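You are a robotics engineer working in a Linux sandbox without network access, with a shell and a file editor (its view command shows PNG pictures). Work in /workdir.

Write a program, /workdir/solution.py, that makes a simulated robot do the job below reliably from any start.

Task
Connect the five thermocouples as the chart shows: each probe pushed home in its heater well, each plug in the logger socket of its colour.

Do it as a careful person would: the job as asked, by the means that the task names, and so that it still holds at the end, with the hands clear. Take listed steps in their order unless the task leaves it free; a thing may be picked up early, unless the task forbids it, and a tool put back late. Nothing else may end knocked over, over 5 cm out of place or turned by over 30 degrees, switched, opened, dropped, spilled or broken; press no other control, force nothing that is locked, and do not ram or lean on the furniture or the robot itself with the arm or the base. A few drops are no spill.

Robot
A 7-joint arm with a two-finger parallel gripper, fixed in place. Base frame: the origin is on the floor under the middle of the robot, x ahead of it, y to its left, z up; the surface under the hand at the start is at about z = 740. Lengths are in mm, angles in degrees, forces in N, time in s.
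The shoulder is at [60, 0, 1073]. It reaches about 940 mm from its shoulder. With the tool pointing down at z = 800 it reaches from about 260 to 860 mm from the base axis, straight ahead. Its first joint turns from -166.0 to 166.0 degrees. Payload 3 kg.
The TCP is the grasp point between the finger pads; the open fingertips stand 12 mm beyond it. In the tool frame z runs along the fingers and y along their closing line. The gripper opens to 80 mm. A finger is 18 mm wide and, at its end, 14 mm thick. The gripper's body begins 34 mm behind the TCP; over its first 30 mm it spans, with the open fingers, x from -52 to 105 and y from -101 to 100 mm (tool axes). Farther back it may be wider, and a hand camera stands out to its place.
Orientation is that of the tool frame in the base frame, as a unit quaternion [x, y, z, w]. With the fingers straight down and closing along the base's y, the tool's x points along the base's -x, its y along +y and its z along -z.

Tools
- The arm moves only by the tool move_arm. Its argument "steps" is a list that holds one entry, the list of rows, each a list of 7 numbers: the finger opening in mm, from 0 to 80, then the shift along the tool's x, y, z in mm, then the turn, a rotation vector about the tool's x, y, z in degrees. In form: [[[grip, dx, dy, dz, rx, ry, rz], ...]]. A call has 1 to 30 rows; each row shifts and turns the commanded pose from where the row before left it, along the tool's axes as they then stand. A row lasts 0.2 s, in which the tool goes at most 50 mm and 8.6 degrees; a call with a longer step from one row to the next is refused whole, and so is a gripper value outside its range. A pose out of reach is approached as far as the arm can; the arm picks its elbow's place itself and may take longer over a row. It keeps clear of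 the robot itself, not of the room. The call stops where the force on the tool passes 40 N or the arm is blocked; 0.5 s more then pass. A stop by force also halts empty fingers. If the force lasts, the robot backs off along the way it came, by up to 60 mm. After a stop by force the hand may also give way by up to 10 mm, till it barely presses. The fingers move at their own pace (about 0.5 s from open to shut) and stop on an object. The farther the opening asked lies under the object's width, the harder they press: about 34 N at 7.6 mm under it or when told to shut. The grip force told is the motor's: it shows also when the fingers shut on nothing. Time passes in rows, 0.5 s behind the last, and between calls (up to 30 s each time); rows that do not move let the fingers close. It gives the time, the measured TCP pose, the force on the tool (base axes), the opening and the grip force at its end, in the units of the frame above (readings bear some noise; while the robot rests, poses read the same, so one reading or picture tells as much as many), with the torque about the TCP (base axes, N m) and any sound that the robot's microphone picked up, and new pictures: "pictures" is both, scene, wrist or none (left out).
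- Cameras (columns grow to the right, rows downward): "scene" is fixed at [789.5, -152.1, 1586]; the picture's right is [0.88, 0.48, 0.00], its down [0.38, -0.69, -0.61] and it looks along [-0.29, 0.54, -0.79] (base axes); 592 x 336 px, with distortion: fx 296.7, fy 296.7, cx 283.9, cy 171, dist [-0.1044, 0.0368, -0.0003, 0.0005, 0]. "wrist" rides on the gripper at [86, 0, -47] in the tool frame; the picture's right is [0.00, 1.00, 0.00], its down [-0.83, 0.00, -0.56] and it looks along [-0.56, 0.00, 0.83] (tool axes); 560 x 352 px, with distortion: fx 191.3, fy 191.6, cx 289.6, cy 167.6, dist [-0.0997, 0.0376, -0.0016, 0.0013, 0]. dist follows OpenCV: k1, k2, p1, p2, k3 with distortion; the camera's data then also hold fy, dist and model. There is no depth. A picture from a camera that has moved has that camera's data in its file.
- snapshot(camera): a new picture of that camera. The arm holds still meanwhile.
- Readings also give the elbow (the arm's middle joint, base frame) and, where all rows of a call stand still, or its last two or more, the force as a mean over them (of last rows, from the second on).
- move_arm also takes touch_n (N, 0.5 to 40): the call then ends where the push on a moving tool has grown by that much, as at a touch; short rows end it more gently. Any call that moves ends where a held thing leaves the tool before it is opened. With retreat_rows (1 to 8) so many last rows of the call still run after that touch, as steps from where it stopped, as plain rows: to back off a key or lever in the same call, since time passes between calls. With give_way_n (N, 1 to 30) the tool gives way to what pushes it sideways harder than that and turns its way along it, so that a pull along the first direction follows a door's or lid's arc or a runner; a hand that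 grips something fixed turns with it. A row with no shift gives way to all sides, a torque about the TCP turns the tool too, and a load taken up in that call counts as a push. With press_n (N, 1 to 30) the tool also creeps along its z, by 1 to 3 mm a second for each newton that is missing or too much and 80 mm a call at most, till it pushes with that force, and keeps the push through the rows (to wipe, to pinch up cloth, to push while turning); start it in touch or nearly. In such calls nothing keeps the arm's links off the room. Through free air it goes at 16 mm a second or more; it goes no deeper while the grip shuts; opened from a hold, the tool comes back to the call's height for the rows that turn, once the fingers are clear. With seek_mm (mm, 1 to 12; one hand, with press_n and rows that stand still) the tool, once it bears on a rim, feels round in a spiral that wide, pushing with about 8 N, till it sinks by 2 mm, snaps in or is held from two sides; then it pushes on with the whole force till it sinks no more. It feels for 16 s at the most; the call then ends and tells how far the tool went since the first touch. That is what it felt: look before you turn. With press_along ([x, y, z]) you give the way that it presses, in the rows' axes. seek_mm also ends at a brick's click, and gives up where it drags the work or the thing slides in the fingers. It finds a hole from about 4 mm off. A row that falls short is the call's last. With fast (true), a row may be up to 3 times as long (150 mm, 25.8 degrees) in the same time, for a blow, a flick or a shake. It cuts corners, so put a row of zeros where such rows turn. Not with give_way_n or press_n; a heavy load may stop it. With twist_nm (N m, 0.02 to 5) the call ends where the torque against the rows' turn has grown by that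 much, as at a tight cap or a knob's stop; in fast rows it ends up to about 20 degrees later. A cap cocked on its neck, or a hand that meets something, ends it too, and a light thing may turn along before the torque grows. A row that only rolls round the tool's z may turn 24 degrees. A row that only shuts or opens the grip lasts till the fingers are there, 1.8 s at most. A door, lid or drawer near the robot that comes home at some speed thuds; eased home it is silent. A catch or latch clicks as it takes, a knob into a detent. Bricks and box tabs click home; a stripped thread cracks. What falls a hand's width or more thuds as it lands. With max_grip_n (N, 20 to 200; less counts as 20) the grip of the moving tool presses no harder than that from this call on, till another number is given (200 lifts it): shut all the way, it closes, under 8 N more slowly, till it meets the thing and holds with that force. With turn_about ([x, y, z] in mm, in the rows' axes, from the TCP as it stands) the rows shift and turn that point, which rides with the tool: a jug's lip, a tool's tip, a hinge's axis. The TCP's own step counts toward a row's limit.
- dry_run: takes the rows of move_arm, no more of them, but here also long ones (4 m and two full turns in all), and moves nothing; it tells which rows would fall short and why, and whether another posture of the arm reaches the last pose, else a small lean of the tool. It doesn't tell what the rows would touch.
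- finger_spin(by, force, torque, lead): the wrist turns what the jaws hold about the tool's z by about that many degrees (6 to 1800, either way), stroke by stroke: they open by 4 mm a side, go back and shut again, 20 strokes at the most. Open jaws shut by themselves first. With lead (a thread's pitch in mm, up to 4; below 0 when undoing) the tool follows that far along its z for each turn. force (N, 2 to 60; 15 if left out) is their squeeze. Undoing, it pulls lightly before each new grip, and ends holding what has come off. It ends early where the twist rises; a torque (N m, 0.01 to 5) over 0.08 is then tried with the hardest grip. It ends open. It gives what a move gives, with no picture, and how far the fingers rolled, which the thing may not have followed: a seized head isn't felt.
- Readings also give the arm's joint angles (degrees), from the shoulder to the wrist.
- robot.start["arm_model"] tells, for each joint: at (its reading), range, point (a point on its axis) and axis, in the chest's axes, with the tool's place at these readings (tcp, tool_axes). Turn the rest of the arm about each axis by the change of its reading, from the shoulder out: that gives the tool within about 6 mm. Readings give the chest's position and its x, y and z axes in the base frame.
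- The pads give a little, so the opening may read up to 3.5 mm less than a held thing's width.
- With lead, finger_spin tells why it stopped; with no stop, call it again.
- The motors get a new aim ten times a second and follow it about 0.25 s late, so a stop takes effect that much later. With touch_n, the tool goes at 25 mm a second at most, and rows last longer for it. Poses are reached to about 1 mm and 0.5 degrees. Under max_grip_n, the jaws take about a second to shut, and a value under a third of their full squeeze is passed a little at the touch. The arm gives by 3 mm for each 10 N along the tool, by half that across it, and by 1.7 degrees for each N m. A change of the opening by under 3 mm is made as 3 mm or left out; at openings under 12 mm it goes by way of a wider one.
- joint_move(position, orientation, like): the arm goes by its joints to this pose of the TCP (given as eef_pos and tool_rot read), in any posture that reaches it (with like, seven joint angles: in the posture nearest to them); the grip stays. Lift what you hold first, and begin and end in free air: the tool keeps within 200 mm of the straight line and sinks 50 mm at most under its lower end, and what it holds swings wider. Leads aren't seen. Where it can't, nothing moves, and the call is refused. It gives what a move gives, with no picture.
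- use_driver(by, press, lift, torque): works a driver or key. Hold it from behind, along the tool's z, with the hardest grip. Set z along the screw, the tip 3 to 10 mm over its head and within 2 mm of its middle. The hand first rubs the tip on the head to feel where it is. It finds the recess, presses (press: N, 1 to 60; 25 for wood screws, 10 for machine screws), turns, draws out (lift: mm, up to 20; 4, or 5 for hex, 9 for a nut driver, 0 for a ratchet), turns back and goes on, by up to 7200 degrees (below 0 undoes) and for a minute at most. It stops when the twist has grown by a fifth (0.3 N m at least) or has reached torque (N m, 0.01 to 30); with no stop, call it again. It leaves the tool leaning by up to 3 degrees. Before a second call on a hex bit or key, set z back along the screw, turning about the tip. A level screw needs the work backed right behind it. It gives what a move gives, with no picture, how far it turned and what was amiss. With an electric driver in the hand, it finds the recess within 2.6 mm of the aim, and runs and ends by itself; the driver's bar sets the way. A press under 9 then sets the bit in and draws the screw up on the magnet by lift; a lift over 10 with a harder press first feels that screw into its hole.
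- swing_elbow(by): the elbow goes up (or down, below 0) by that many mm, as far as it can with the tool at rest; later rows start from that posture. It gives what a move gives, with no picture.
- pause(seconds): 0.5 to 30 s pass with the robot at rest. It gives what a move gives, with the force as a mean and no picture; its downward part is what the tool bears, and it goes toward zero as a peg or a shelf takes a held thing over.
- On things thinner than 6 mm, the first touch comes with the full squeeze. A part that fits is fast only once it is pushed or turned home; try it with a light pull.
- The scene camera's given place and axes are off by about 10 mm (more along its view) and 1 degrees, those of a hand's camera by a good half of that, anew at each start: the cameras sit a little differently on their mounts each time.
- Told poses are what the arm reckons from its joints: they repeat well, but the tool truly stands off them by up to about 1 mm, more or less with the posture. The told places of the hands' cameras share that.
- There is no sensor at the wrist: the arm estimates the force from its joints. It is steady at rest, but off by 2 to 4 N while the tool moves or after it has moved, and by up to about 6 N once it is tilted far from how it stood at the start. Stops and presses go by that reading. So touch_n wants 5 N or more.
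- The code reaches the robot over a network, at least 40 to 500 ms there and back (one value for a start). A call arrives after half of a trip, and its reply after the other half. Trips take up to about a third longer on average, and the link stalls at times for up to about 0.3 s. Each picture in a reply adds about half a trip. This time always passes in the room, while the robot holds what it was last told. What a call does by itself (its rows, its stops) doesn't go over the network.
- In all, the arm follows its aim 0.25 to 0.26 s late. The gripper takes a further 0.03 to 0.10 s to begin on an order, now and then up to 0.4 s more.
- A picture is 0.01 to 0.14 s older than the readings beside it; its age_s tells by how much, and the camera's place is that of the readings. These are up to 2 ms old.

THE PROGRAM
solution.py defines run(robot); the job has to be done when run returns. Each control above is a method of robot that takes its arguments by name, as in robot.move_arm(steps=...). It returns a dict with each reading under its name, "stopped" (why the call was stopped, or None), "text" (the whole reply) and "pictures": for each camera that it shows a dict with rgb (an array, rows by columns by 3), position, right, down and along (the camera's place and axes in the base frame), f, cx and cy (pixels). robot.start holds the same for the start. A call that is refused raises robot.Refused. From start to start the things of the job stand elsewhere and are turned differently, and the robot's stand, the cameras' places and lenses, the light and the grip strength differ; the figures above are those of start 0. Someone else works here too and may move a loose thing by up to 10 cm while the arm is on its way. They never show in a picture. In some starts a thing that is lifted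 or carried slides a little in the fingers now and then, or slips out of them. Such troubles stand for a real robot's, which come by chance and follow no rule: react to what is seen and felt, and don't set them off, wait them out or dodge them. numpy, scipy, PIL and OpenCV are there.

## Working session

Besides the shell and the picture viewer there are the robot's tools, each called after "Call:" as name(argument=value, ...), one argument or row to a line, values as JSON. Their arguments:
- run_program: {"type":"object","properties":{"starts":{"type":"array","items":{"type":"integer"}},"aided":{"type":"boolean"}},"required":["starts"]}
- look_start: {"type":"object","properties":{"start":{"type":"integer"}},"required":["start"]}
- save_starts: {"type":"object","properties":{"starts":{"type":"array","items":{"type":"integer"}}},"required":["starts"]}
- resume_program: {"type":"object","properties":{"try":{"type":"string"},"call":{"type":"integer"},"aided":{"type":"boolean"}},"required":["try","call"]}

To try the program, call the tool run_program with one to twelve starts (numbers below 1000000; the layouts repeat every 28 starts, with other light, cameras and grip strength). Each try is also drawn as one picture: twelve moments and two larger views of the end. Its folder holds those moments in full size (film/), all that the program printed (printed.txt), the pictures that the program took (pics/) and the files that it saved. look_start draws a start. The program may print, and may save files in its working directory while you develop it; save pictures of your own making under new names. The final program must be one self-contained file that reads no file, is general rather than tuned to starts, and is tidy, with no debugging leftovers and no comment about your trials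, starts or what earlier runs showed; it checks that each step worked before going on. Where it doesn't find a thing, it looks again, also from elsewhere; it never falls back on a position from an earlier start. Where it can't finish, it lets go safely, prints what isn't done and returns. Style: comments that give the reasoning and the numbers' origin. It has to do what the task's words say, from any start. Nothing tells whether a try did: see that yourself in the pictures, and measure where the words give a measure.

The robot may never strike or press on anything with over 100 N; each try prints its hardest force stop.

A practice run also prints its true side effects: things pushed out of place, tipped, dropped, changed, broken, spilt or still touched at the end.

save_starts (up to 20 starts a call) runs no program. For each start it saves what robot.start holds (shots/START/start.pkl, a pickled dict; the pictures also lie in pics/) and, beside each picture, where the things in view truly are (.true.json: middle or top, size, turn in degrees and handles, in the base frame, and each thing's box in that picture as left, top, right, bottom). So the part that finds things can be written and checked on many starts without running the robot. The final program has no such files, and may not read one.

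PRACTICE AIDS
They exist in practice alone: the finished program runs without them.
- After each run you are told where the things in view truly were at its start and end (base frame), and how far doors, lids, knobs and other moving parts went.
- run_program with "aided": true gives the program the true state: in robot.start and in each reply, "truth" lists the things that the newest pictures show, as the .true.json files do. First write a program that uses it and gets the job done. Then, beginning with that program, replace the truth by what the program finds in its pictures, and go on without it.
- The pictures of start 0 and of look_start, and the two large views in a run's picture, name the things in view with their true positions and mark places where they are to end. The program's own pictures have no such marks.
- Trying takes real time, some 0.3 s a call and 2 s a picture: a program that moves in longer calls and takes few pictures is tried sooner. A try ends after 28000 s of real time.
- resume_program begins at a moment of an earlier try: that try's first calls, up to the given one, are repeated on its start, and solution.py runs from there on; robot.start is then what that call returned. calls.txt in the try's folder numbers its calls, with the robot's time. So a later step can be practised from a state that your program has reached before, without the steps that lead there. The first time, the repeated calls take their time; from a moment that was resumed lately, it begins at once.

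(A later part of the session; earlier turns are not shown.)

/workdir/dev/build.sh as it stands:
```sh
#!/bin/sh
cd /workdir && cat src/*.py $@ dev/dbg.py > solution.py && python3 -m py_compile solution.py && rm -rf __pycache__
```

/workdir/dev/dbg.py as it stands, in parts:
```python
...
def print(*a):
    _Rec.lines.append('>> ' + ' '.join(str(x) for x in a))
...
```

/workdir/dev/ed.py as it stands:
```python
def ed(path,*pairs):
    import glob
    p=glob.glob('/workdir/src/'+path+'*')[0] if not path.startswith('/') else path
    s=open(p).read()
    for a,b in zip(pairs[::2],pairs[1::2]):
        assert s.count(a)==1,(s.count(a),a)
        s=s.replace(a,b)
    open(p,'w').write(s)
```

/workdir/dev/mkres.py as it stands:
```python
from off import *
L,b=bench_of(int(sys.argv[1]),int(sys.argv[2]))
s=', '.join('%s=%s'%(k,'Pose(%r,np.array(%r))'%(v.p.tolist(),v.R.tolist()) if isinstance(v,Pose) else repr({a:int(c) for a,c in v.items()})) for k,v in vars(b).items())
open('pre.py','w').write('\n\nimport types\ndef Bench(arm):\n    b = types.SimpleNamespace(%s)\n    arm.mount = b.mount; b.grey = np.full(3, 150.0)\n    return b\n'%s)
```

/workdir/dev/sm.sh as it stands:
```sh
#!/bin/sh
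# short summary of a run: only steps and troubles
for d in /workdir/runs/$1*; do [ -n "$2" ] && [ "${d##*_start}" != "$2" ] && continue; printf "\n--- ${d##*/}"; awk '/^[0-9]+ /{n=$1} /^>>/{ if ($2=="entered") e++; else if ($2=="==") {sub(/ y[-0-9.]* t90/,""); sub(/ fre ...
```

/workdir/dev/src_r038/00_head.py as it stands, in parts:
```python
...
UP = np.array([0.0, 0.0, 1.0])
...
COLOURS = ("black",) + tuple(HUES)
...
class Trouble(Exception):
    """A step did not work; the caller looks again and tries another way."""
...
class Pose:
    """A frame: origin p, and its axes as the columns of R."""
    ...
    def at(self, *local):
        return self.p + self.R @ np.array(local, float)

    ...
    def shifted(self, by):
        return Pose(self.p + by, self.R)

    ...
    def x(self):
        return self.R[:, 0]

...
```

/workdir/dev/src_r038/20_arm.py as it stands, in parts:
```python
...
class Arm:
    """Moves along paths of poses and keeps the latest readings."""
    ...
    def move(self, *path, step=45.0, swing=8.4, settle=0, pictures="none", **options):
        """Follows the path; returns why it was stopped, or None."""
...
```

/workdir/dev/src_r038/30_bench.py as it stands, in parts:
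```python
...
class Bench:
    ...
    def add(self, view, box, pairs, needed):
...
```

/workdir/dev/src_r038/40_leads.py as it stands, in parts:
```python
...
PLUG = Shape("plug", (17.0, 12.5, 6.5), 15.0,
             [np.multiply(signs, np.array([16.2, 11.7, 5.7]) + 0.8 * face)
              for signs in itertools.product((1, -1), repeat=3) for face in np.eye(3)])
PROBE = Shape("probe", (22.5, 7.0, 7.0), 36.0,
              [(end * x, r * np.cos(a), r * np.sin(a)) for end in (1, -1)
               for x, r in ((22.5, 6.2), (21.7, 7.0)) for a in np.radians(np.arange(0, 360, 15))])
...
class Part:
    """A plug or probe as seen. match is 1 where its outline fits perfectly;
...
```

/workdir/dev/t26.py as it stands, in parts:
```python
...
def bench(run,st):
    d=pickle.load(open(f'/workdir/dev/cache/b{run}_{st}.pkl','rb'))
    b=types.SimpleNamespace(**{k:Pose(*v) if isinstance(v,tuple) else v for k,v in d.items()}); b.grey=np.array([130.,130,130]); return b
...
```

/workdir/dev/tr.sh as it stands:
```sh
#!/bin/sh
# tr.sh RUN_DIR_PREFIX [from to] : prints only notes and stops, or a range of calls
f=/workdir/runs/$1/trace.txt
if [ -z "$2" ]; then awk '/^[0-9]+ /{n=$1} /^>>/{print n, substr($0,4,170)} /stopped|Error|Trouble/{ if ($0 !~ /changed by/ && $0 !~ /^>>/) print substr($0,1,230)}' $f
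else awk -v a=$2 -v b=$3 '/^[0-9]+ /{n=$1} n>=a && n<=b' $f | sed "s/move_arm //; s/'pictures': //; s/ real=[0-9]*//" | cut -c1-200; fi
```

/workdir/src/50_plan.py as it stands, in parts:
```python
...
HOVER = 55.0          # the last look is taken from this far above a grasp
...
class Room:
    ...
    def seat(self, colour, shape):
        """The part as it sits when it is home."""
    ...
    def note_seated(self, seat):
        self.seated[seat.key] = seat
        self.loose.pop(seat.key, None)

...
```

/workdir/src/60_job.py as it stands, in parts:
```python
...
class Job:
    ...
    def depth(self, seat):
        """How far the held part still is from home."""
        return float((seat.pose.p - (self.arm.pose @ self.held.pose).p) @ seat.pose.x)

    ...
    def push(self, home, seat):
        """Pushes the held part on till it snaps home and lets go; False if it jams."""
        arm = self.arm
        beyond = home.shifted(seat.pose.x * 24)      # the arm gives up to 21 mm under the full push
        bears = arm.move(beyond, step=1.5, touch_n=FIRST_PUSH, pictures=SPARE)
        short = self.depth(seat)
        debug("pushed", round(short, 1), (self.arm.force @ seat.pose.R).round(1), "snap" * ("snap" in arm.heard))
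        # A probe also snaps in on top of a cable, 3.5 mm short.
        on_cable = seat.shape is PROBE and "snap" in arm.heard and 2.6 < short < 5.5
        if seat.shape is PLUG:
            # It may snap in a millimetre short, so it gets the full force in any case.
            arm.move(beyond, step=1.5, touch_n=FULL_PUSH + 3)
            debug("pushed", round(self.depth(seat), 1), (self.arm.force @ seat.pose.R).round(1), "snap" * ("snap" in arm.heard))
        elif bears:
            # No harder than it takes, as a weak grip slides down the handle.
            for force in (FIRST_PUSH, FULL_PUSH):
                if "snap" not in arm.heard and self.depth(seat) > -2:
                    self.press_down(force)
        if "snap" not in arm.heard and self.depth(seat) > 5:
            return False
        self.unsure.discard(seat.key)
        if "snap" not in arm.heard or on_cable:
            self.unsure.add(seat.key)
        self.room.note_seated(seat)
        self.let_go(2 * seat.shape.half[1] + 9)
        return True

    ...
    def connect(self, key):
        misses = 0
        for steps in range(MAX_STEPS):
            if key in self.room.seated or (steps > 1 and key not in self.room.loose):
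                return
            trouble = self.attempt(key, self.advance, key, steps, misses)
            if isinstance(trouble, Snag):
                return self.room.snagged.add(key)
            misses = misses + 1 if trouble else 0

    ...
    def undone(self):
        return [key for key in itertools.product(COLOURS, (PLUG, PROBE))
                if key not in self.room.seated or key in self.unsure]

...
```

View /workdir/v/a.png

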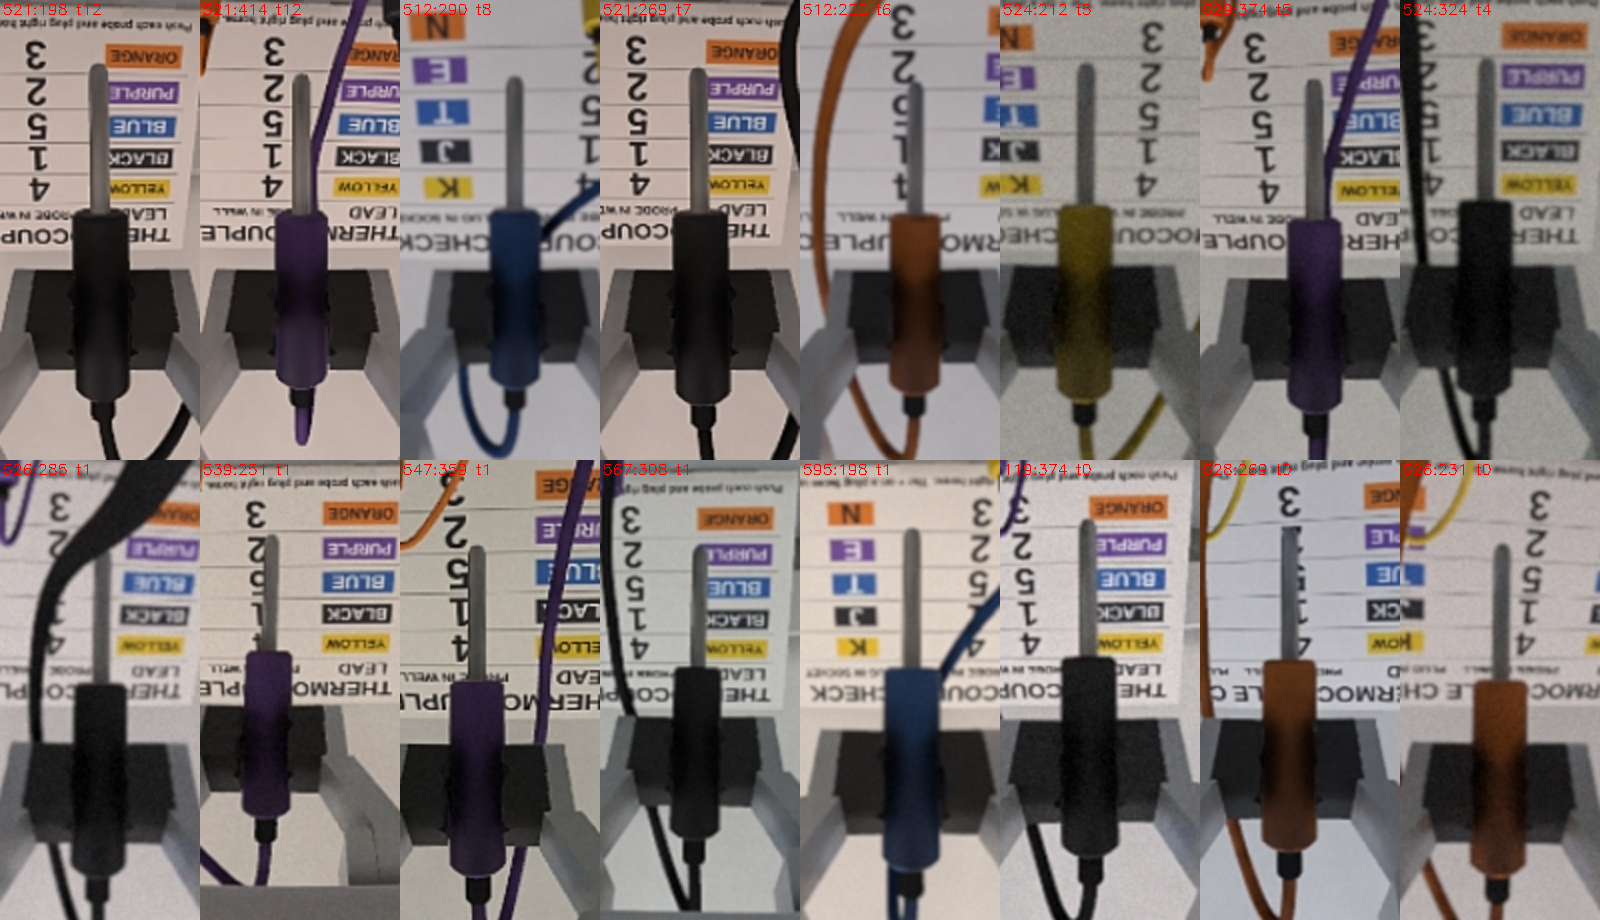

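```bash
cd /workdir/runs; python3 - <<'E'
import glob,re
n=0
for f in sorted(glob.glob('0[2-4]*/trace.txt')):
    k=None; c=0; L=[]
    for l in open(f):
        if l[0].isdigit(): c=int(l.split()[0])
        if l.startswith('>>'): L.append((c,l[3:].strip()))
    for i,(c,l) in enumerate(L):
        if l.startswith('=='): k=l.split()[1:3]
        if l.startswith('pushed'):
            n+=1
            s=float(l.split()[1])
            if s<-3 or (k and k[1]=='probe' and 'snap' not in l and s<2):
                print(f.split('/')[0],c,k,l,'||',' | '.join(x[1][:42] for x in L[i+1:i+4]))
print(n)
E
```

```text
020_start16 317 ['purple', 'probe'] pushed 0.4 [-5.2 -0.1 -0.6] || pushed -1.7 [-36.7  -1.1  -6.2] | out 2.8 T[-3  0  2] y4.0 t0 | pushed 0.5 [-1.3 -1.1  1.1]
020_start16 318 ['purple', 'probe'] pushed -1.7 [-36.7  -1.1  -6.2] || out 2.8 T[-3  0  2] y4.0 t0 | pushed 0.5 [-1.3 -1.1  1.1] | pushed 0.0 [-3.7 -1.8  1.1] snap
020_start16 328 ['purple', 'probe'] pushed 0.5 [-1.3 -1.1  1.1] || pushed 0.0 [-3.7 -1.8  1.1] snap | out 3.8 T[-3  0  2] y-93.0 t0 | pushed 22.0 [-2.1 -1.7 -0.3]
020_start16 350 ['purple', 'probe'] pushed -3.6 [ 0.5 -3.8  1.5] snap || out 3.5 T[-4  1  1] y154.0 t0 | == black probe [-82. 274.   7.] 57 0.85 fr | hover 0.8 [ 0.6  1.  -0. ] -0.3
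020_start16 380 ['black', 'probe'] pushed -3.7 [ 1.  -3.3  4.9] snap || out -1.2 T[0 0 1] y-124.0 t0 | inspect black plug [0.5] | inspect purple plug [0.5]
020_start25 140 ['orange', 'plug'] pushed -4.9 [-0.6 -0.7  2. ] snap || out 0.5 T[2 1 0] y-45.0 t91 | == blue plug [ 75. 380.   6.] 44 0.91 free | shift [-20. 400.   6.] 0.0 w 34.0
020_start25 206 ['yellow', 'plug'] pushed -3.4 [-2.2 -0.2 -0.5] snap || out 0.5 T[1 1 0] y-45.0 t91 | == yellow probe [  47. -259.    7.] -58 0. | shift [ -60. -180.    7.] 75.0 w 14.0
020_start6 353 ['purple', 'probe'] pushed 0.7 [-5.6 -0.5 -2.5] || pushed -9.1 [-9.6  0.  -4.4] snap | out 3.2 T[-3 -1 -1] y41.0 t1 | pushed 0.5 [-3.2 -1.3 -1.4]
020_start6 354 ['purple', 'probe'] pushed -9.1 [-9.6  0.  -4.4] snap || out 3.2 T[-3 -1 -1] y41.0 t1 | pushed 0.5 [-3.2 -1.3 -1.4] | pushed -2.2 [0.4 0.6 0. ] snap
020_start6 364 ['purple', 'probe'] pushed 0.5 [-3.2 -1.3 -1.4] || pushed -2.2 [0.4 0.6 0. ] snap | out 4.0 T[-3  0  0] y-58.0 t1 | pushed -4.8 [-4.9  0.6 -3.4] snap
020_start6 375 ['purple', 'probe'] pushed -4.8 [-4.9  0.6 -3.4] snap || out 3.0 T[-3 -1 -1] y42.0 t1 | pushed 23.0 [-4.9  0.9 -1.9] | pushed -8.8 [-34.3   6.2 -20. ]
020_start6 387 ['purple', 'probe'] pushed -8.8 [-34.3   6.2 -20. ] || out 3.2 T[-3  0  0] y146.0 t0 | == black probe [-101.  262.    7.] 73 0.87 | hover 0.81 [-0.7  0.7 -0. ] 0.0
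020_start6 415 ['black', 'probe'] pushed -3.4 [-5.9  1.1 -1.1] snap || out -0.8 T[ 0  0 -1] y-125.0 t0 | inspect black plug [0.5] | inspect purple plug [0.5]
020_start9 287 ['purple', 'probe'] pushed -6.7 [-32.5  -1.8  -5. ] snap || out 2.8 T[-3  0  0] y136.0 t0 | pushed -1.4 [-3.3  0.1 -1.4] | pushed -10.7 [-24.   -2.   -4.5] snap
020_start9 297 ['purple', 'probe'] pushed -1.4 [-3.3  0.1 -1.4] || pushed -10.7 [-24.   -2.   -4.5] snap | out 3.0 T[-3  0  0] y33.0 t1 | pushed -1.1 [-2.9  0.7 -0.3]
020_start9 298 ['purple', 'probe'] pushed -10.7 [-24.   -2.   -4.5] snap || out 3.0 T[-3  0  0] y33.0 t1 | pushed -1.1 [-2.9  0.7 -0.3] | pushed -14.2 [-17.3  -2.   -0.8] snap
020_start9 308 ['purple', 'probe'] pushed -1.1 [-2.9  0.7 -0.3] || pushed -14.2 [-17.3  -2.   -0.8] snap | out 3.2 T[-3  0  0] y-60.0 t0 | pushed 20.2 [-0.4  0.1 -0.8]
020_start9 309 ['purple', 'probe'] pushed -14.2 [-17.3  -2.   -0.8] snap || out 3.2 T[-3  0  0] y-60.0 t0 | pushed 20.2 [-0.4  0.1 -0.8] | pushed -5.3 [ 1.7 -0.1 -3.5] snap
020_start9 320 ['purple', 'probe'] pushed -5.3 [ 1.7 -0.1 -3.5] snap || out 9.0 T[-10   0   0] y55.0 t0 | pushed -7.2 [-4.4  0.1 -1.9] | pushed -8.7 [-32.6  -1.  -10.9]
020_start9 330 ['purple', 'probe'] pushed -7.2 [-4.4  0.1 -1.9] || pushed -8.7 [-32.6  -1.  -10.9] | out 2.5 T[-3  0  0] y152.0 t1 | == black probe [-76. 250.   7.] 52 0.86 fr
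020_start9 331 ['purple', 'probe'] pushed -8.7 [-32.6  -1.  -10.9] || out 2.5 T[-3  0  0] y152.0 t1 | == black probe [-76. 250.   7.] 52 0.86 fr | hover 0.83 [ 0.9  0.5 -0. ] -0.2
020_start9 353 ['black', 'probe'] pushed -9.9 [-25.6  -2.   -5.6] snap || out 2.2 T[-3  1  0] y136.0 t1 | pushed -3.5 [-0.9 -0.5 -0.4] snap | out -1.0 T[0 0 1] y-125.0 t0
020_start9 363 ['black', 'probe'] pushed -3.5 [-0.9 -0.5 -0.4] snap || out -1.0 T[0 0 1] y-125.0 t0 | inspect black plug [0.0] | inspect purple plug [0.0]
021_start10 101 ['purple', 'plug'] pushed -9.4 [-5.7  3.   3.3] snap || out 0.0 T[1 0 0] y-45.0 t90 | == orange plug [  9. 284.   6.] -8 0.91 fr | hover 0.86 [-0.5 -0.1  0.1] 0.4
021_start10 154 ['yellow', 'plug'] pushed -4.9 [-3.2  2.2  2.2] snap || out 0.0 T[ 1 -1  0] y-45.0 t90 | == yellow probe [  -6. -285.    7.] -61 0. | hover 0.91 [0.5 1.1 0.1] -0.1
021_start11 390 ['black', 'probe'] pushed 1.3 [-4.6 -5.2 -1.1] || pushed -7.8 [-31.2  -8.6  -1.3] snap | out 2.5 T[-3 -1 -1] y137.0 t1 | pushed -3.9 [ 2.1 -0.6 -0.2] snap
021_start11 391 ['black', 'probe'] pushed -7.8 [-31.2  -8.6  -1.3] snap || out 2.5 T[-3 -1 -1] y137.0 t1 | pushed -3.9 [ 2.1 -0.6 -0.2] snap | out -0.8 T[ 0 -1  0] y-125.0 t0
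021_start11 401 ['black', 'probe'] pushed -3.9 [ 2.1 -0.6 -0.2] snap || out -0.8 T[ 0 -1  0] y-125.0 t0 | inspect black plug [0.25] | inspect purple plug [0.0]
021_start11 420 ['black', 'probe'] pushed -8.8 [-28.5   6.7 -15.7] || out None T[ 0 41 -1] y168.0 t0 | out None T[ 0 41 -1] y168.0 t0 | out None T[ 0 41 -1] y168.0 t0
021_start12 241 ['blue', 'probe'] pushed -1.8 [-31.    6.6  -6.5] || out 0.0 T[ 0 -1  0] y11.0 t0 | pushed 16.3 [0.3 2.9 0.9] | pushed -10.1 [-24.5   4.5  -5.2]
021_start12 252 ['blue', 'probe'] pushed -10.1 [-24.5   4.5  -5.2] || out -0.5 T[ 0 -1  0] y-112.0 t0 | pushed 0.4 [ 0.1 -3.   1.3] snap | out -0.5 T[0 0 1] y-4.0 t1
021_start14 219 ['blue', 'probe'] pushed -0.7 [-2.2  1.9 -3. ] || out -0.5 T[0 1 0] y22.0 t1 | pushed 27.3 [-5.7  0.5 -4.2] | pushed 27.5 [-4.   1.7 -7.1]
021_start14 469 ['blue', 'probe'] pushed -16.7 [-18.5  -2.4 -16. ] || out None T[  1 -18 -18] y122.0 t85 | out None T[  1 -18 -18] y122.0 t85 | out None T[  1 -18 -18] y122.0 t85
021_start16 449 ['black', 'probe'] pushed -3.6 [ 0.6 -3.7  2.7] snap || out -0.8 T[0 0 2] y-106.0 t0 | inspect black plug [0.25] | inspect purple plug [0.25]
021_start6 353 ['orange', 'probe'] pushed 0.3 [-3.5 -0.8 -1.5] || pushed -0.4 [-2.6 -0.6  1.2] | out 0.2 T[0 0 0] y-92.0 t0 | pushed -0.4 [-1.1  2.3 -3.9] snap
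021_start6 354 ['orange', 'probe'] pushed -0.4 [-2.6 -0.6  1.2] || out 0.2 T[0 0 0] y-92.0 t0 | pushed -0.4 [-1.1  2.3 -3.9] snap | out -0.5 T[0 0 0] y10.0 t0
021_start6 416 ['black', 'probe'] pushed -4.4 [-2.4  0.2 -2.6] snap || out -0.5 T[ 0  0 -1] y-125.0 t0 | inspect black plug [0.5] | inspect purple plug [0.25]
022_start11 53 ['black', 'plug'] pushed -5.5 [-0.4  0.1  0.1] snap || out 0.5 T[ 0 -1  0] y-45.0 t91 | == black park [-30. 221.   7.] 34 0.88 fre | shift [-100.  300.    7.] 15.0 w 14.0
022_start11 106 ['purple', 'plug'] pushed -4.3 [-3.3 -0.7  1.6] snap || out 0.5 T[ 1 -1  0] y-45.0 t90 | == orange plug [159. 210.   7.] -10 0.9 fr | shift [120. 320.   6.] 0.0 w 34.0
022_start11 160 ['blue', 'plug'] pushed -5.8 [ 0.2 -0.9 -3.4] snap || out 0.5 T[ 0 -1  0] y-45.0 t91 | == yellow plug [  28. -283.    7.] -7 0.88 | hover 0.85 [-0.2 -0.4  0.1] 0.0
022_start11 178 ['yellow', 'plug'] pushed -4.7 [-3.3 -3.   0.7] snap || out 0.5 T[ 1 -1  0] y-45.0 t90 | == yellow probe [  -3. -280.    7.] -62 0. | shift [-100. -260.    7.] -15.0 w 14.0
022_start11 336 ['orange', 'probe'] pushed -4.7 [-1.6 -0.8 -0.3] snap || out -0.2 T[ 0 -1 -1] y148.0 t0 | well purple orange 366 [-16.  -0.  29.] | pushed 5.9 [-4.3  0.2 -2.8] snap
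022_start11 357 ['orange', 'probe'] pushed -4.8 [ 1.8 -1.  -1. ] snap || out 0.2 T[ 0 -1 -1] y43.0 t0 | well purple orange 0 False | == purple probe [  -0. -210.    7.] -10 0.
022_start11 419 ['black', 'probe'] pushed -8.1 [-29.1  -5.2  -0.3] snap || out 2.2 T[-3 -1  0] y143.0 t1 | pushed -3.5 [-2.7 -1.6 -1.9] snap | out -1.0 T[ 0 -1  0] y-121.0 t0
022_start11 428 ['black', 'probe'] pushed -3.5 [-2.7 -1.6 -1.9] snap || out -1.0 T[ 0 -1  0] y-121.0 t0 | inspect black plug [0.25] | inspect purple plug [0.25]
022_start17 120 ['orange', 'plug'] pushed -9.7 [-1.  -0.6 -3.9] snap || out 0.0 T[1 0 0] y-45.0 t90 | == orange park [ 41. 288.   7.] 61 0.93 fr | == blue plug [205. 294.   7.] -1 0.87 free
022_start17 141 ['blue', 'plug'] pushed -9.0 [-3.3 -0.6 -0.9] snap || out 0.0 T[2 0 0] y-45.0 t90 | == yellow plug [ -12. -272.    7.] -37 0.8 | hover 0.86 [-0.3 -0.1  0.1] 0.3
022_start17 165 ['yellow', 'plug'] pushed -3.2 [-7.2 -0.1  3.5] snap || out 0.0 T[1 0 0] y-45.0 t90 | == yellow probe [ -49. -278.    7.] -68 0. | hover 0.91 [ 0.  -0.5  0.1] 0.3
022_start17 264 ['orange', 'probe'] pushed -3.4 [ 1.9 -0.9  0.6] snap || out -0.5 T[0 0 1] y-111.0 t0 | well purple orange 0 False | == purple probe [  92. -232.    7.] -15 0.
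022_start20 356 ['black', 'probe'] pushed -15.8 [-19.8   0.1  -9.5] snap || out -0.2 T[ 0  0 -2] y-92.0 t0 | inspect black plug [0.25] | inspect purple plug [0.0]
022_start20 377 ['black', 'probe'] pushed 0.0 [-0.7 -2.  -4. ] || out 0.2 T[ 0  0 -2] y35.0 t0 | out 0.2 T[ 0  0 -2] y146.0 t0 | out 1.5 T[-1  0 -2] y-125.0 t0
022_start22 51 ['black', 'plug'] pushed -7.0 [ 3.4 -2.  -3.5] snap || out 0.5 T[ 1 -1  0] y-45.0 t91 | == black park [ 32. 237.   7.] 2 0.88 free | shift [-120.  340.    7.] 15.0 w 14.0
022_start22 108 ['orange', 'plug'] pushed -4.0 [-5.3  0.8  2.3] snap || out 0.0 T[ 0 -1  0] y-45.0 t90 | == blue plug [-46. 179.   7.] -69 0.82 fre | hover 0.79 [ 0.  -0.7 -0.1] -0.8
022_start22 129 ['blue', 'plug'] pushed -9.1 [-2.6 -2.2 -2.2] snap || out 0.5 T[ 2 -1  0] y-45.0 t90 | == yellow plug [ 121. -286.    7.] -23 0.8 | hover 0.82 [-0.1  0.   0. ] 0.3
022_start22 147 ['yellow', 'plug'] pushed -5.0 [-1.2 -0.2 -3.2] snap || out 0.0 T[ 1 -1  0] y-45.0 t91 | == yellow probe [  32. -264.    7.] -50 0. | shift [-100. -260.    7.] -30.0 w 14.0
022_start22 230 ['orange', 'probe'] pushed -3.4 [ 0.9 -0.4  0.8] snap || out -0.5 T[ 0 -1  1] y-110.0 t0 | well purple orange 0 False | == purple probe [ -26. -187.    7.] -33 0.
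022_start22 292 ['black', 'probe'] pushed -6.3 [-33.7  -2.5  -1.9] snap || out 2.5 T[-3 -1  1] y167.0 t1 | pushed -3.6 [-0.3 -2.5 -1.9] snap | out -0.8 T[ 0 -1  1] y-95.0 t1
022_start22 301 ['black', 'probe'] pushed -3.6 [-0.3 -2.5 -1.9] snap || out -0.8 T[ 0 -1  1] y-95.0 t1 | inspect black plug [0.25] | inspect purple plug [0.5]
022_start23 348 ['black', 'probe'] pushed 0.7 [-6.1 -0.6 -1.5] || pushed 0.7 [-7.4 -0.1 -3.5] | out 3.5 T[-3 -1  0] y-127.0 t0 | pushed -3.5 [-4.6  0.2 -0.4]
022_start23 349 ['black', 'probe'] pushed 0.7 [-7.4 -0.1 -3.5] || out 3.5 T[-3 -1  0] y-127.0 t0 | pushed -3.5 [-4.6  0.2 -0.4] | pushed -3.6 [-6.5  0.3 -0.7]
022_start23 358 ['black', 'probe'] pushed -3.5 [-4.6  0.2 -0.4] || pushed -3.6 [-6.5  0.3 -0.7] | out -0.2 T[ 0 -1  0] y130.0 t0 | All five thermocouples are connected.
022_start23 359 ['black', 'probe'] pushed -3.6 [-6.5  0.3 -0.7] || out -0.2 T[ 0 -1  0] y130.0 t0 | All five thermocouples are connected.
022_start9 298 ['orange', 'probe'] pushed -8.4 [-1.2 -0.4 -0.1] snap || out 0.0 T[0 1 0] y73.0 t0 | well purple orange 0 False | == purple probe [ -60. -239.    7.] -27 0.
022_start9 350 ['black', 'probe'] pushed -3.9 [-0.3  0.6 -1.8] snap || out -0.8 T[0 0 1] y-124.0 t0 | inspect black plug [0.0] | inspect purple plug [0.25]
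027_start12 159 ['blue', 'plug'] pushed -5.0 [-1.3  0.2 -1.3] snap || out 0.5 T[ 1 -1  0] y-45.0 t91 | == yellow plug [  26. -324.    6.] 32 0.89 | hover 0.86 [-0.3  0.2  0.2] 0.2
027_start2 122 ['purple', 'plug'] pushed -3.9 [ 0.6  0.1 -1.5] snap || out 0.5 T[1 0 0] y-45.0 t91 | == purple park [ -21. -171.    7.] -25 0.9 | shift [-120. -180.    7.] 105.0 w 14.0
027_start2 251 ['blue', 'probe'] pushed -3.4 [-0.4 -1.9 -1.9] snap || pressed 851.0 [ 0.  -2.7  0.4] snap | out 0.5 T[0 0 1] y126.0 t0 | well orange yellow 46 [-21.  -9.  30.]
027_start27 51 ['black', 'plug'] pushed -7.9 [-0.6  0.  -1.5] snap || out 0.5 T[0 0 0] y-45.0 t90 | == black park [ 60. 230.   7.] -9 0.88 fre | shift [-120.  320.    7.] 15.0 w 14.0
027_start27 104 ['purple', 'plug'] pushed -3.2 [-0.4 -0.2  1. ] snap || out 0.5 T[0 0 0] y-45.0 t91 | == orange plug [167. 245.   7.] -23 0.88 f | shift [ 40. 240.   6.] -30.0 w 25.0
027_start27 140 ['orange', 'plug'] pushed -3.2 [-2.8  0.6  1.3] snap || out 0.5 T[-1  0  0] y-45.0 t90 | == blue plug [ 13. 383.   7.] -16 0.87 fre | hover 0.83 [-0.2 -0.3 -0.2] -0.2
027_start27 158 ['blue', 'plug'] pushed -3.4 [-1.1 -2.   1. ] snap || out 0.5 T[0 0 0] y-45.0 t91 | == yellow plug [  53. -317.    8.] 35 0.89 | shift [ -20. -300.    6.] 0.0 w 25.0
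027_start27 370 ['black', 'probe'] pushed 0.7 [-7.2 -2.1  0.1] || pressed 855.6 [ 1.6 -1.4  7.2] | out 3.2 T[-3  0  0] y150.0 t0 | pressed 881.9 [-2.9  0.4  0.6]
029_start12 51 ['black', 'plug'] pushed -8.8 [-4.4  2.   2.2] snap || out 0.0 T[ 1 -1  0] y-45.0 t90 | == black park [  8. 214.   7.] 4 0.78 free | shift [ 60. 320.   7.] 15.0 w 14.0
029_start12 144 ['orange', 'plug'] pushed -4.4 [-2.4 -2.5 -1.4] snap || out 0.0 T[ 1 -1  0] y-45.0 t90 | == blue plug [ 22. 384.   6.] 30 0.87 free | hover 0.85 [-0.3  0.6 -0.1] 0.6
029_start27 104 ['purple', 'plug'] pushed -4.3 [-1.5 -0.5  0.6] snap || out 0.5 T[0 0 0] y-45.0 t91 | == orange plug [167. 245.   7.] -23 0.88 f | shift [ 40. 240.   6.] -30.0 w 25.0
029_start27 334 ['orange', 'probe'] pushed 0.4 [-7.5  0.  -2.7] || pressed 853.4 [ 0.2 -3.5 29.7] snap | out 2.5 T[-2  0 -1] y-165.0 t1 | pressed 867.6 [-2.3 -1.1 30.3] snap
029_start4 129 ['orange', 'plug'] pushed -7.4 [-2.3 -1.6 -1.6] snap || out 0.0 T[0 0 0] y-45.0 t90 | == blue plug [ 49. 360.   7.] 61 0.88 free | hover 0.84 [-0.9  0.7 -0.1] -0.0
029_start4 147 ['blue', 'plug'] pushed -9.0 [-5.1 -1.8  2.9] snap || out 0.5 T[ 0 -1  0] y-45.0 t90 | == yellow plug [ 127. -327.    7.] 39 0.88 | shift [  80. -300.    6.] 0.0 w 25.0
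029_start4 182 ['yellow', 'plug'] pushed -8.4 [-6.9 -1.1  2.6] snap || out 0.0 T[0 0 0] y-45.0 t90 | == yellow probe [  33. -261.    7.] -44 0. | shift [-100. -260.    7.] -30.0 w 14.0
029_start8 118 ['orange', 'plug'] pushed -3.1 [-0.8  0.7  0.3] snap || out 0.0 T[-1 -1  0] y-45.0 t91 | == orange park [ 42. 279.   7.] 61 0.77 fr | == blue plug [234. 247.   6.] 35 0.87 free
033_start11 53 ['black', 'plug'] pushed -3.1 [-0.8 -0.2  0.1] snap || out 0.5 T[ 0 -1  0] y-45.0 t91 | == black park [-30. 221.   7.] 34 0.89 fre | shift [-100.  300.    7.] 15.0 w 14.0
033_start11 178 ['yellow', 'plug'] pushed -3.4 [-4.  -3.1  2. ] snap || out 0.5 T[ 1 -1  0] y-45.0 t90 | == yellow probe [  -4. -278.   10.] -62 0. | hover 0.91 [0.2 0.7 0. ] -1.1
033_start12 139 ['purple', 'plug'] pushed -3.2 [-2.3 -1.  -1.4] snap || out 0.0 T[1 0 0] y-45.0 t90 | == orange plug [130. 212.   6.] -10 0.9 fr | shift [-60. 180.   6.] 0.0 w 34.0
033_start12 177 ['orange', 'plug'] pushed -3.2 [-1.6  0.  -1.1] snap || out -0.5 T[ 1 -1  0] y-45.0 t91 | == blue plug [ 22. 384.   6.] 30 0.88 free | hover 0.85 [-0.1  0.3 -0.1] 0.5
038_start524 180 ['blue', 'plug'] pushed -6.0 [ 2.   0.4 -4.1] snap || out 0.0 T[0 1 0] y-45.0 t90 | == yellow plug [ -24. -307.    6.] 1 0.87  | hover 0.82 [-0.3  0.   0.1] -0.2
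038_start524 198 ['yellow', 'plug'] pushed -9.2 [-2.4 -0.1 -3.3] snap || out 0.5 T[1 1 0] y-45.0 t90 | == yellow probe [ -45. -281.    7.] -70 0. | hover 0.88 [-0.2 -0.2  0.1] 0.3
038_start524 239 ['blue', 'probe'] pushed -9.2 [-1.   1.1 -1.6] snap || out 0.5 T[0 1 0] y146.0 t0 | == orange probe [-79. 237.   7.] 72 0.89 f | hover 0.89 [0.1 0.2 0.1] -0.4
039_start519 65 ['purple', 'probe'] pushed -4.7 [-0.9 -2.8  2. ] snap || out 0.2 T[ 0 -2  0] y-28.0 t0 | == blue probe [ -3. 357.   7.] 60 0.91 fre | hover 0.88 [ 0.7 -0.  -0. ] -0.2
040_start517 114 ['purple', 'plug'] pushed -7.8 [-0.8 -1.1 -2.8] snap || out 0.5 T[-1  0  0] y-45.0 t90 | == orange plug [ 60. 288.   6.] 4 0.9 free | hover 0.85 [-0.3 -0.1  0.1] 0.3
040_start517 170 ['yellow', 'plug'] pushed -6.9 [-6.3 -2.5  1. ] snap || out -0.5 T[-1  0  0] y-45.0 t90 | == yellow probe [  14. -282.    7.] -60 0. | hover 0.89 [-0.3  0.1  0.1] 0.1
040_start521 65 ['purple', 'plug'] pushed -5.0 [-4.   1.8 -1.8] snap || out 0.0 T[0 1 0] y-45.0 t90 | == orange plug [ 72. 288.   7.] -23 0.92 f | hover 0.88 [-0.2 -0.5  0.1] 0.0
040_start521 88 ['orange', 'plug'] pushed -6.7 [-4.   1.4 -1.1] snap || out 0.0 T[0 1 0] y-45.0 t90 | == orange park [ 46. 289.   7.] 62 0.94 fr | == blue plug [204. 294.   7.] 1 0.88 free 
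040_start521 165 ['black', 'plug'] pushed -4.7 [-4.1  1.7 -1.2] snap || out 0.5 T[1 1 0] y-45.0 t90 | == black probe [ 80. 250.   7.] -12 0.86 f | shift [-40. 300.   7.] 0.0 w 14.0
040_start521 378 ['orange', 'probe'] pushed 0.6 [-1.5  1.9 -5.7] || pressed 854.4 [-4.8 -1.2 21.2] | pressed 851.7 [-4.2 -1.3 28.6] snap | out -0.8 T[0 1 0] y45.0 t0
040_start521 438 ['purple', 'probe'] pushed -10.4 [-16.3   1.4  -3.3] || out None T[  2  -3 -15] y145.0 t87 | out None T[  2  -3 -15] y145.0 t87 | out None T[  2  -3 -15] y145.0 t87
040_start521 517 ['purple', 'probe'] pushed -9.9 [-1.6  1.3 -2.4] snap || out 0.2 T[0 1 0] y-177.0 t0 | inspect purple plug [0.25] | inspect orange plug [-0.25]
040_start522 33 ['black', 'plug'] pushed -7.5 [-1.3 -1.1  0.6] snap || out 0.0 T[ 1 -1  0] y-45.0 t90 | == black park [-15. 249.   7.] 1 0.85 free | == blue plug [229. 241.   6.] 32 0.87 free
040_start522 73 ['blue', 'plug'] pushed -3.4 [-1.  -2.1 -0.6] snap || pushed -8.6 [-4.9  1.1  4.5] snap | out 0.5 T[ 0 -1  0] y-45.0 t90 | == blue park [153. 255.   7.] 58 0.91 free
040_start522 74 ['blue', 'plug'] pushed -8.6 [-4.9  1.1  4.5] snap || out 0.5 T[ 0 -1  0] y-45.0 t90 | == blue park [153. 255.   7.] 58 0.91 free | == purple plug [  80. -174.    6.] 12 0.86
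040_start522 112 ['purple', 'plug'] pushed -8.6 [-5.9 -0.1  5. ] snap || out 0.0 T[ 1 -1  0] y-45.0 t90 | == yellow plug [  75. -274.    6.] -23 0.8 | hover 0.85 [-0.5 -0.7  0.1] 0.5
040_start522 148 ['orange', 'plug'] pushed -3.4 [-2.4 -3.2  0.5] snap || out 0.0 T[ 0 -1  0] y-45.0 t91 | == orange probe [  7. 281.  10.] 48 0.9 fr | shift [-80. 260.   7.] 30.0 w 45.0
040_start539 86 ['purple', 'plug'] pushed -8.8 [-0.9  2.2  0.4] snap || out 0.0 T[ 1 -1  0] y-45.0 t90 | == orange plug [ 96. 298.   7.] 20 0.9 fre | hover 0.88 [-0.6 -0.4  0.1] -0.3
040_start539 104 ['orange', 'plug'] pushed -8.9 [-0.7  1.3 -3.2] snap || out 0.5 T[1 0 0] y-45.0 t90 | == orange park [ 37. 284.   7.] 60 0.92 fr | shift [-120.  240.    7.] 0.0 w 14.0
040_start547 124 ['purple', 'plug'] pushed -9.6 [-3.3  0.4 -2.9] snap || out 0.0 T[1 0 0] y-45.0 t90 | == orange plug [149. 205.   6.] 22 0.91 fr | tow [-64. 138.  12.] [-76. -24.   0.]
040_start547 171 ['orange', 'plug'] pushed -9.3 [ 0.9  2.  -2.2] snap || out 0.0 T[1 1 0] y-45.0 t90 | == blue plug [ 13. 411.   6.] -27 0.89 fre | hover 0.83 [ 0.2 -0.  -0.3] -0.3
040_start547 195 ['blue', 'plug'] pushed -9.2 [-5.4  2.1  1.9] snap || out 0.5 T[1 0 0] y-45.0 t90 | == yellow plug [  44. -290.    6.] -35 0.9 | hover 0.86 [-0.4  0.2  0.2] 0.6
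040_start547 213 ['yellow', 'plug'] pushed -9.6 [-4.4  2.   2.8] snap || out -0.5 T[1 1 0] y-45.0 t90 | == yellow probe [ -16. -301.    7.] -67 0. | hover 0.92 [ 1.  -0.4  0.1] -0.0
040_start567 64 ['black', 'plug'] pushed -3.6 [-4.9 -0.6 -1.8] snap || out 0.5 T[1 0 0] y-45.0 t91 | == black park [ 78. 228.   7.] -5 0.9 free | shift [160. 200.   7.] -60.0 w 14.0
040_start575 237 ['yellow', 'probe'] pushed -4.5 [-5.4 -0.7 -1.8] snap || out -0.2 T[0 0 0] y165.0 t1 | == blue probe [ -1. 360.   7.] 60 0.92 fre | hover 0.92 [-0.4  1.  -0.1] 0.1
040_start575 334 ['orange', 'probe'] pushed -6.8 [-5.  -1.9 -3.2] snap || out -0.2 T[ 0  0 -1] y165.0 t0 | == purple probe [  75. -208.    7.] -23 0. | shift [  80. -260.    7.] 30.0 w 14.0
040_start595 92 ['purple', 'plug'] pushed -8.0 [-2.9  1.5  0.7] snap || out 0.5 T[0 1 0] y-45.0 t90 | == orange plug [ 68. 285.   6.] 12 0.86 fr | hover 0.83 [-0.5 -0.2  0.1] -0.0
1051
```

```bash
cd /workdir; cat src/20_arm.py; grep -h "^>> .*: " runs/03[3-9]*/trace.txt runs/04*/trace.txt | sed 's/^>> [a-z]* //; s/[0-9.]\+/N/g' | cut -c1-90 | sort | uniq -c | sort -rn
```

```text
# ---------------------------------------------------------------- the arm

def along_path(start, path, step, swing):
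    """(pose, heading) from start on, at most step mm and swing degrees apart.
    A stop is a Pose, or (Pose, heading) to say which way round to turn."""
    first, heading = start
    for stop in path:
        goal, wound = stop if isinstance(stop, tuple) else (stop, heading)
        (_, lean0), (facing, lean1) = heading_and_lean(first.R), heading_and_lean(goal.R)
        change = wound + wrap(facing - wound) - heading
        # The 1.15 covers the coupling of lean and heading.
        angle = 1.15 * np.hypot(change, np.linalg.norm(lean1 - lean0))
        count = int(np.ceil(max(np.linalg.norm(goal.p - first.p) / step, angle / swing) - 1e-6))
        for t in np.arange(1, count + 1) / max(count, 1):
            yield (Pose(first.p + t * (goal.p - first.p),
                        turn(lean0 + t * (lean1 - lean0)) @ tool_axes(heading + t * change)),
                   heading + t * change)
        first, heading = goal, heading + change


class Arm:
    """Moves along paths of poses and keeps the latest readings."""

    def __init__(self, robot):
        self.robot = robot
        self.mount = Pose(np.zeros(3), np.eye(3))
        self.grip = float(np.clip(robot.start["gripper_width"], 0, 80))
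        self.heading = 0.0
        self.heard = set()
        self.take(robot.start)
        # The last joint reads 0 when the camera looks away from the shoulder.
        turned = azimuth_of(self.pose.p - SHOULDER) - self.joints[6]
        self.heading = turned + wrap(self.heading - turned)

    def take(self, reply):
        self.reply = reply
        self.pose = Pose(reply["eef_pos"], Rotation.from_quat(reply["tool_rot"]).as_matrix())
        self.force = np.array(reply["wrist_force"], float)
        self.opening = float(reply["gripper_width"])
        self.joints = np.array(reply["joint angles"], float)
        # The heading is not wrapped: it tells which way round the wrist is wound.
        self.heading += wrap(heading_and_lean(self.pose.R)[0] - self.heading)
        self.heard.update(sound for sound in ("snap", "pop") if sound in str(reply.get("heard")))

    @property
    def here(self):
        return self.pose, self.heading

    @property
    def askew(self):
        """Whether the upper arm or the forearm has rolled far from the middle of its range."""
        return max(abs(self.joints[[2, 4]])) > 35

    def rows(self, path, step, swing):
        poses = [self.pose] + [pose for pose, _ in along_path(self.here, path, step, swing)]
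        steps = [a.inverse() @ b for a, b in zip(poses, poses[1:])]
        return [[float(self.grip)] + s.p.tolist() + turn_vector(s.R).tolist() for s in steps]

    def move(self, *path, step=45.0, swing=8.4, settle=0, pictures="none", **options):
        """Follows the path; returns why it was stopped, or None."""
        rows = self.rows(path, step, swing)
        rows += [[float(self.grip)] + [0.0] * 6] * max(settle, not rows)
        # 20 rows turn by under 180 degrees, so take() can follow the winding.
        size = 20 if np.abs(np.array(rows)[:, 4:]).sum() > 150 else 30
        for first in range(0, len(rows), size):
            last = first + size >= len(rows)
            try:
                self.take(self.robot.move_arm(steps=[rows[first:first + size]],
                                              pictures=pictures if last else "none", **options))
            except self.robot.Refused as refusal:
                return f"refused: {refusal}"
            if self.reply["stopped"]:
                break
        return self.reply["stopped"]

    def can_follow(self, *path):
        for coarse in (1, 2, 3, 5, 9):
            rows = self.rows(path, 50.0 * coarse, 8.4 * coarse)
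            if len(rows) <= 30:
                break
        try:
            reply = self.robot.dry_run(steps=[rows])
        except self.robot.Refused:
            return False
        return "row" not in str(reply.get("would fall short") or "")

    def repose(self, pose, heading, roll=0.0):
        """Rows let the elbow drift sideways, till the joints run into their
        limits. This goes to a pose with the elbow up and the forearm rolled
        about as asked; it needs free air. False if the arm cannot."""
        outward = azimuth_of(pose.p - SHOULDER)
        try:
            self.take(self.robot.joint_move(
                position=pose.p.tolist(), orientation=Rotation.from_matrix(pose.R).as_quat().tolist(),
                like=[outward, 15.0, 0.0, 120.0, float(roll), 40.0, float(outward - heading - roll)]))
        except self.robot.Refused:
            return False
        self.heading = heading + wrap(self.heading - heading)
        return True

    def set_grip(self, opening, **options):
        self.grip = float(opening)
        self.move(settle=1, **options)

    def look(self, *path):
        """A hand-camera view at the path's end. Two still rows let the arm
        come to rest, as a picture is older than the pose told with it."""
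        if self.move(*path, settle=2, pictures="wrist"):
            raise Trouble("the hand met something on its way to a viewpoint")
        return self.view()

    def view(self):
        picture = (self.reply.get("pictures") or {}).get("wrist")
        if picture is None:
            picture = self.robot.snapshot(camera="wrist")["pictures"]["wrist"]
        return View(picture, self.mount, self.pose, self.opening)


     26 {'black': N, 'yellow': -N, 'orange': N, 'blue': N, 'purple': -N}
     12 plug: there is no way to take it
      8 plug: it is nowhere to be seen
      6 probe: the hand was stopped in row N: the held thing left the tool; the commanded pose is 
      4 probe: the fingers are N mm apart
      4 plug: the hand was stopped in row N: the held thing left the tool; the commanded pose is n
      3 probe: it does not go in
      2 probe: it is not where it was seen
      2 plug: the fingers are N mm apart
      2 plug: it is not where it was seen
      2 plug: it does not go in
      2 >> Not home: purple plug, purple probe
      1 {'black': N, 'yellow': N, 'orange': N, 'blue': N, 'purple': -N}
      1 probe: the fingers did not get all the way down
      1 probe: it is not in its seat
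      1 plug: the fingers did not get all the way down
      1 plug: it is not in its seat
      1 >> Not home: blue plug
```

```bash
cd /workdir/dev; grep -l "nowhere\|Not home: blue" ../runs/03[3-9]*/trace.txt ../runs/04*/trace.txt; ./sm.sh 033 $(grep -l "Not home: blue" ../runs/033*/trace.txt | sed 's/.*start//; s/\/.*//') | grep "blue plug" | cut -c1-260 | head -6; python3 - <<'E'
from ed import ed
ed('60','''            if isinstance(trouble, Snag):
                return self.room.snagged.add(key)
''','''            # A part may slip out by chance; that points to a snag only if the step before failed, too.
            if isinstance(trouble, Snag) and (misses or "left the tool" not in str(trouble)):
                return self.room.snagged.add(key)
''','''        if "snap" not in arm.heard and self.depth(seat) > 5:
            return False
''','''        if "snap" not in arm.heard and self.depth(seat) > 5:
            return False
        if "snap" not in arm.heard and seat.shape is PROBE and self.depth(seat) < -6:
            # No well is that deep. Let go here, it would roll off the heater.
            arm.move(arm.pose.shifted(UP * HOVER), step=5)
            raise Trouble("it has toppled in the fingers")
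''')
E
./tr.sh 040_start521 400 407 | cut -c1-110
```

```text
../runs/033_start9/trace.txt
147 blue plug [46 392 7] 10 0.82 | e1 snap | e0 snap out 0.5
324 black probe [-76 251 7] 52 0.85 | e1 snap out -0.8 out None out None out None | 347 blue plug: it is not in its seat out None out None out None | 370 blue plug: it is nowhere to be seen out None out None out None | 393 blue plug: it is nowhere to be seen o
400 n=1 {} t=1209.2 p=[820.2, 181.5, 754.1] F=[-0.8, -2.7, 0.6] w=30.8 q=[18, 71, -9, 52, 10, 57, -17]  
401 n=7 {'both'} t=1211.4 p=[819.3, 181.4, 808.6] F=[-1.2, -1.3, 0.3] w=30.8 q=[19, 64, -9, 56, 10, 59, -17]  
402 n=10 {'wrist'} t=1214.5 p=[746.2, 109.2, 1003.7] F=[-1.6, -2.0, 0.5] w=80.0 q=[18, 29, -11, 87, 6, 63, -39
403 n=6 {'wrist'} t=1216.9 p=[827.2, 121.8, 942.7] F=[-0.8, -1.9, 0.6] w=80.0 q=[14, 52, -9, 58, 7, 70, -38]  
404 n=6 {'wrist'} t=1219.2 p=[766.1, 199.6, 942.9] F=[-0.9, -1.2, -0.1] w=80.0 q=[22, 41, -8, 77, 6, 61, -32] 
>> == purple probe [  61. -280.    7.] -25 0.94 free 200.0 T[-1  1  0] y-70.0 t90
405 dry every row is in reach
406 n=20 {} t=1225.8 p=[809.6, 183.2, 942.6] F=[-1.6, -1.5, 0.0] w=28.5 q=[6, 51, 12, 60, -10, 69, -161]  
407 n=12 {'both'} t=1229.0 p=[816.0, 180.7, 810.5] F=[-2.0, -1.3, -1.3] w=28.5 q=[4, 55, 6, 93, -21, -14, -171
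>> hover 0.91 [-0.8 -1.1 -0.1] -0.0
```

```bash
cd /workdir/dev; python3 mkres.py 40 521; cat >> pre.py <<'E'
def run(robot):
    job = Job(Arm(robot))
    key = ("purple", PROBE)
    for k in itertools.product(COLOURS, (PLUG, PROBE)):
        if k != key: job.room.note_seated(job.room.seat(*k))
    job.room.loose[key] = Part(*key, Pose(job.bench.logger.at(60, -280, 7), job.bench.logger.R))
    job.connect(key)
    job.connect(key)
    print(job.undone())
E
./build.sh dev/pre.py
```

```text
(no output)
```

Call:
resume_program(
  try="040_start521",
  call=401,
  aided=true,
)

```text
start 521: the program ran to its end; ended at 1410 s after 57 calls; force stops 0; side effects: none; picture: runs/041_start521/film.png
truly, at the start (base frame, mm): yellow thermocouple lead middle [634.0, 97.0, 742.0]; thermocouple plug middle [764.0, 138.0, 746.0], turned -81.0 degrees; thermocouple probe middle [776.0, 95.0, 747.0], turned -81.0 degrees; black thermocouple lead middle [380.0, 459.0, 742.0]; thermocouple plug middle [497.0, 528.0, 746.0], turned -50.0 degrees; thermocouple probe middle [473.0, 566.0, 747.0], turned -50.0 degrees; blue thermocouple lead middle [394.0, 633.0, 743.0]; thermocouple plug middle [516.0, 692.0, 746.0], turned -56.0 degrees; thermocouple probe middle [495.0, 731.0, 747.0], turned -56.0 degrees; purple thermocouple lead middle [686.0, 195.0, 742.0]; thermocouple plug middle [792.0, 281.0, 746.0], turned -60.0 degrees; thermocouple probe middle [818.0, 245.0, 747.0], turned -60.0 degrees; orange thermocouple lead middle [296.0, 563.0, 742.0]; thermocouple plug middle [429.0, 593.0, 746.0], turned -68.0 degrees; thermocouple probe middle [416.0, 636.0, 747.0], turned -67.0 degrees
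truly, at the end (base frame, mm): yellow thermocouple lead middle [607.0, 350.0, 814.0]; thermocouple plug middle [502.0, 395.0, 776.0], turned -45.0 degrees; thermocouple probe middle [703.0, 404.0, 837.0], turned 137.0 degrees; black thermocouple lead middle [528.0, 450.0, 801.0]; thermocouple plug middle [536.0, 362.0, 776.0], turned -45.0 degrees; thermocouple probe middle [614.0, 493.0, 837.0], turned -75.0 degrees; blue thermocouple lead middle [637.0, 379.0, 826.0]; thermocouple plug middle [569.0, 329.0, 776.0], turned -45.0 degrees; thermocouple probe middle [733.0, 374.0, 837.0], turned 139.0 degrees; purple thermocouple lead middle [662.0, 364.0, 831.0]; thermocouple plug middle [602.0, 295.0, 776.0], turned -45.0 degrees; thermocouple probe middle [786.0, 304.0, 769.0], turned -123.0 degrees; orange thermocouple lead middle [619.0, 370.0, 824.0]; thermocouple plug middle [635.0, 262.0, 776.0], turned -45.0 degrees; thermocouple probe middle [674.0, 433.0, 839.0], turned -143.0 degrees; wiring chart middle [900.0, 640.0, 873.0], turned -48.0 degrees
>> [('purple', <<run_path>.Shape object at 0x7f6dabc90cd0>)] real 380
```

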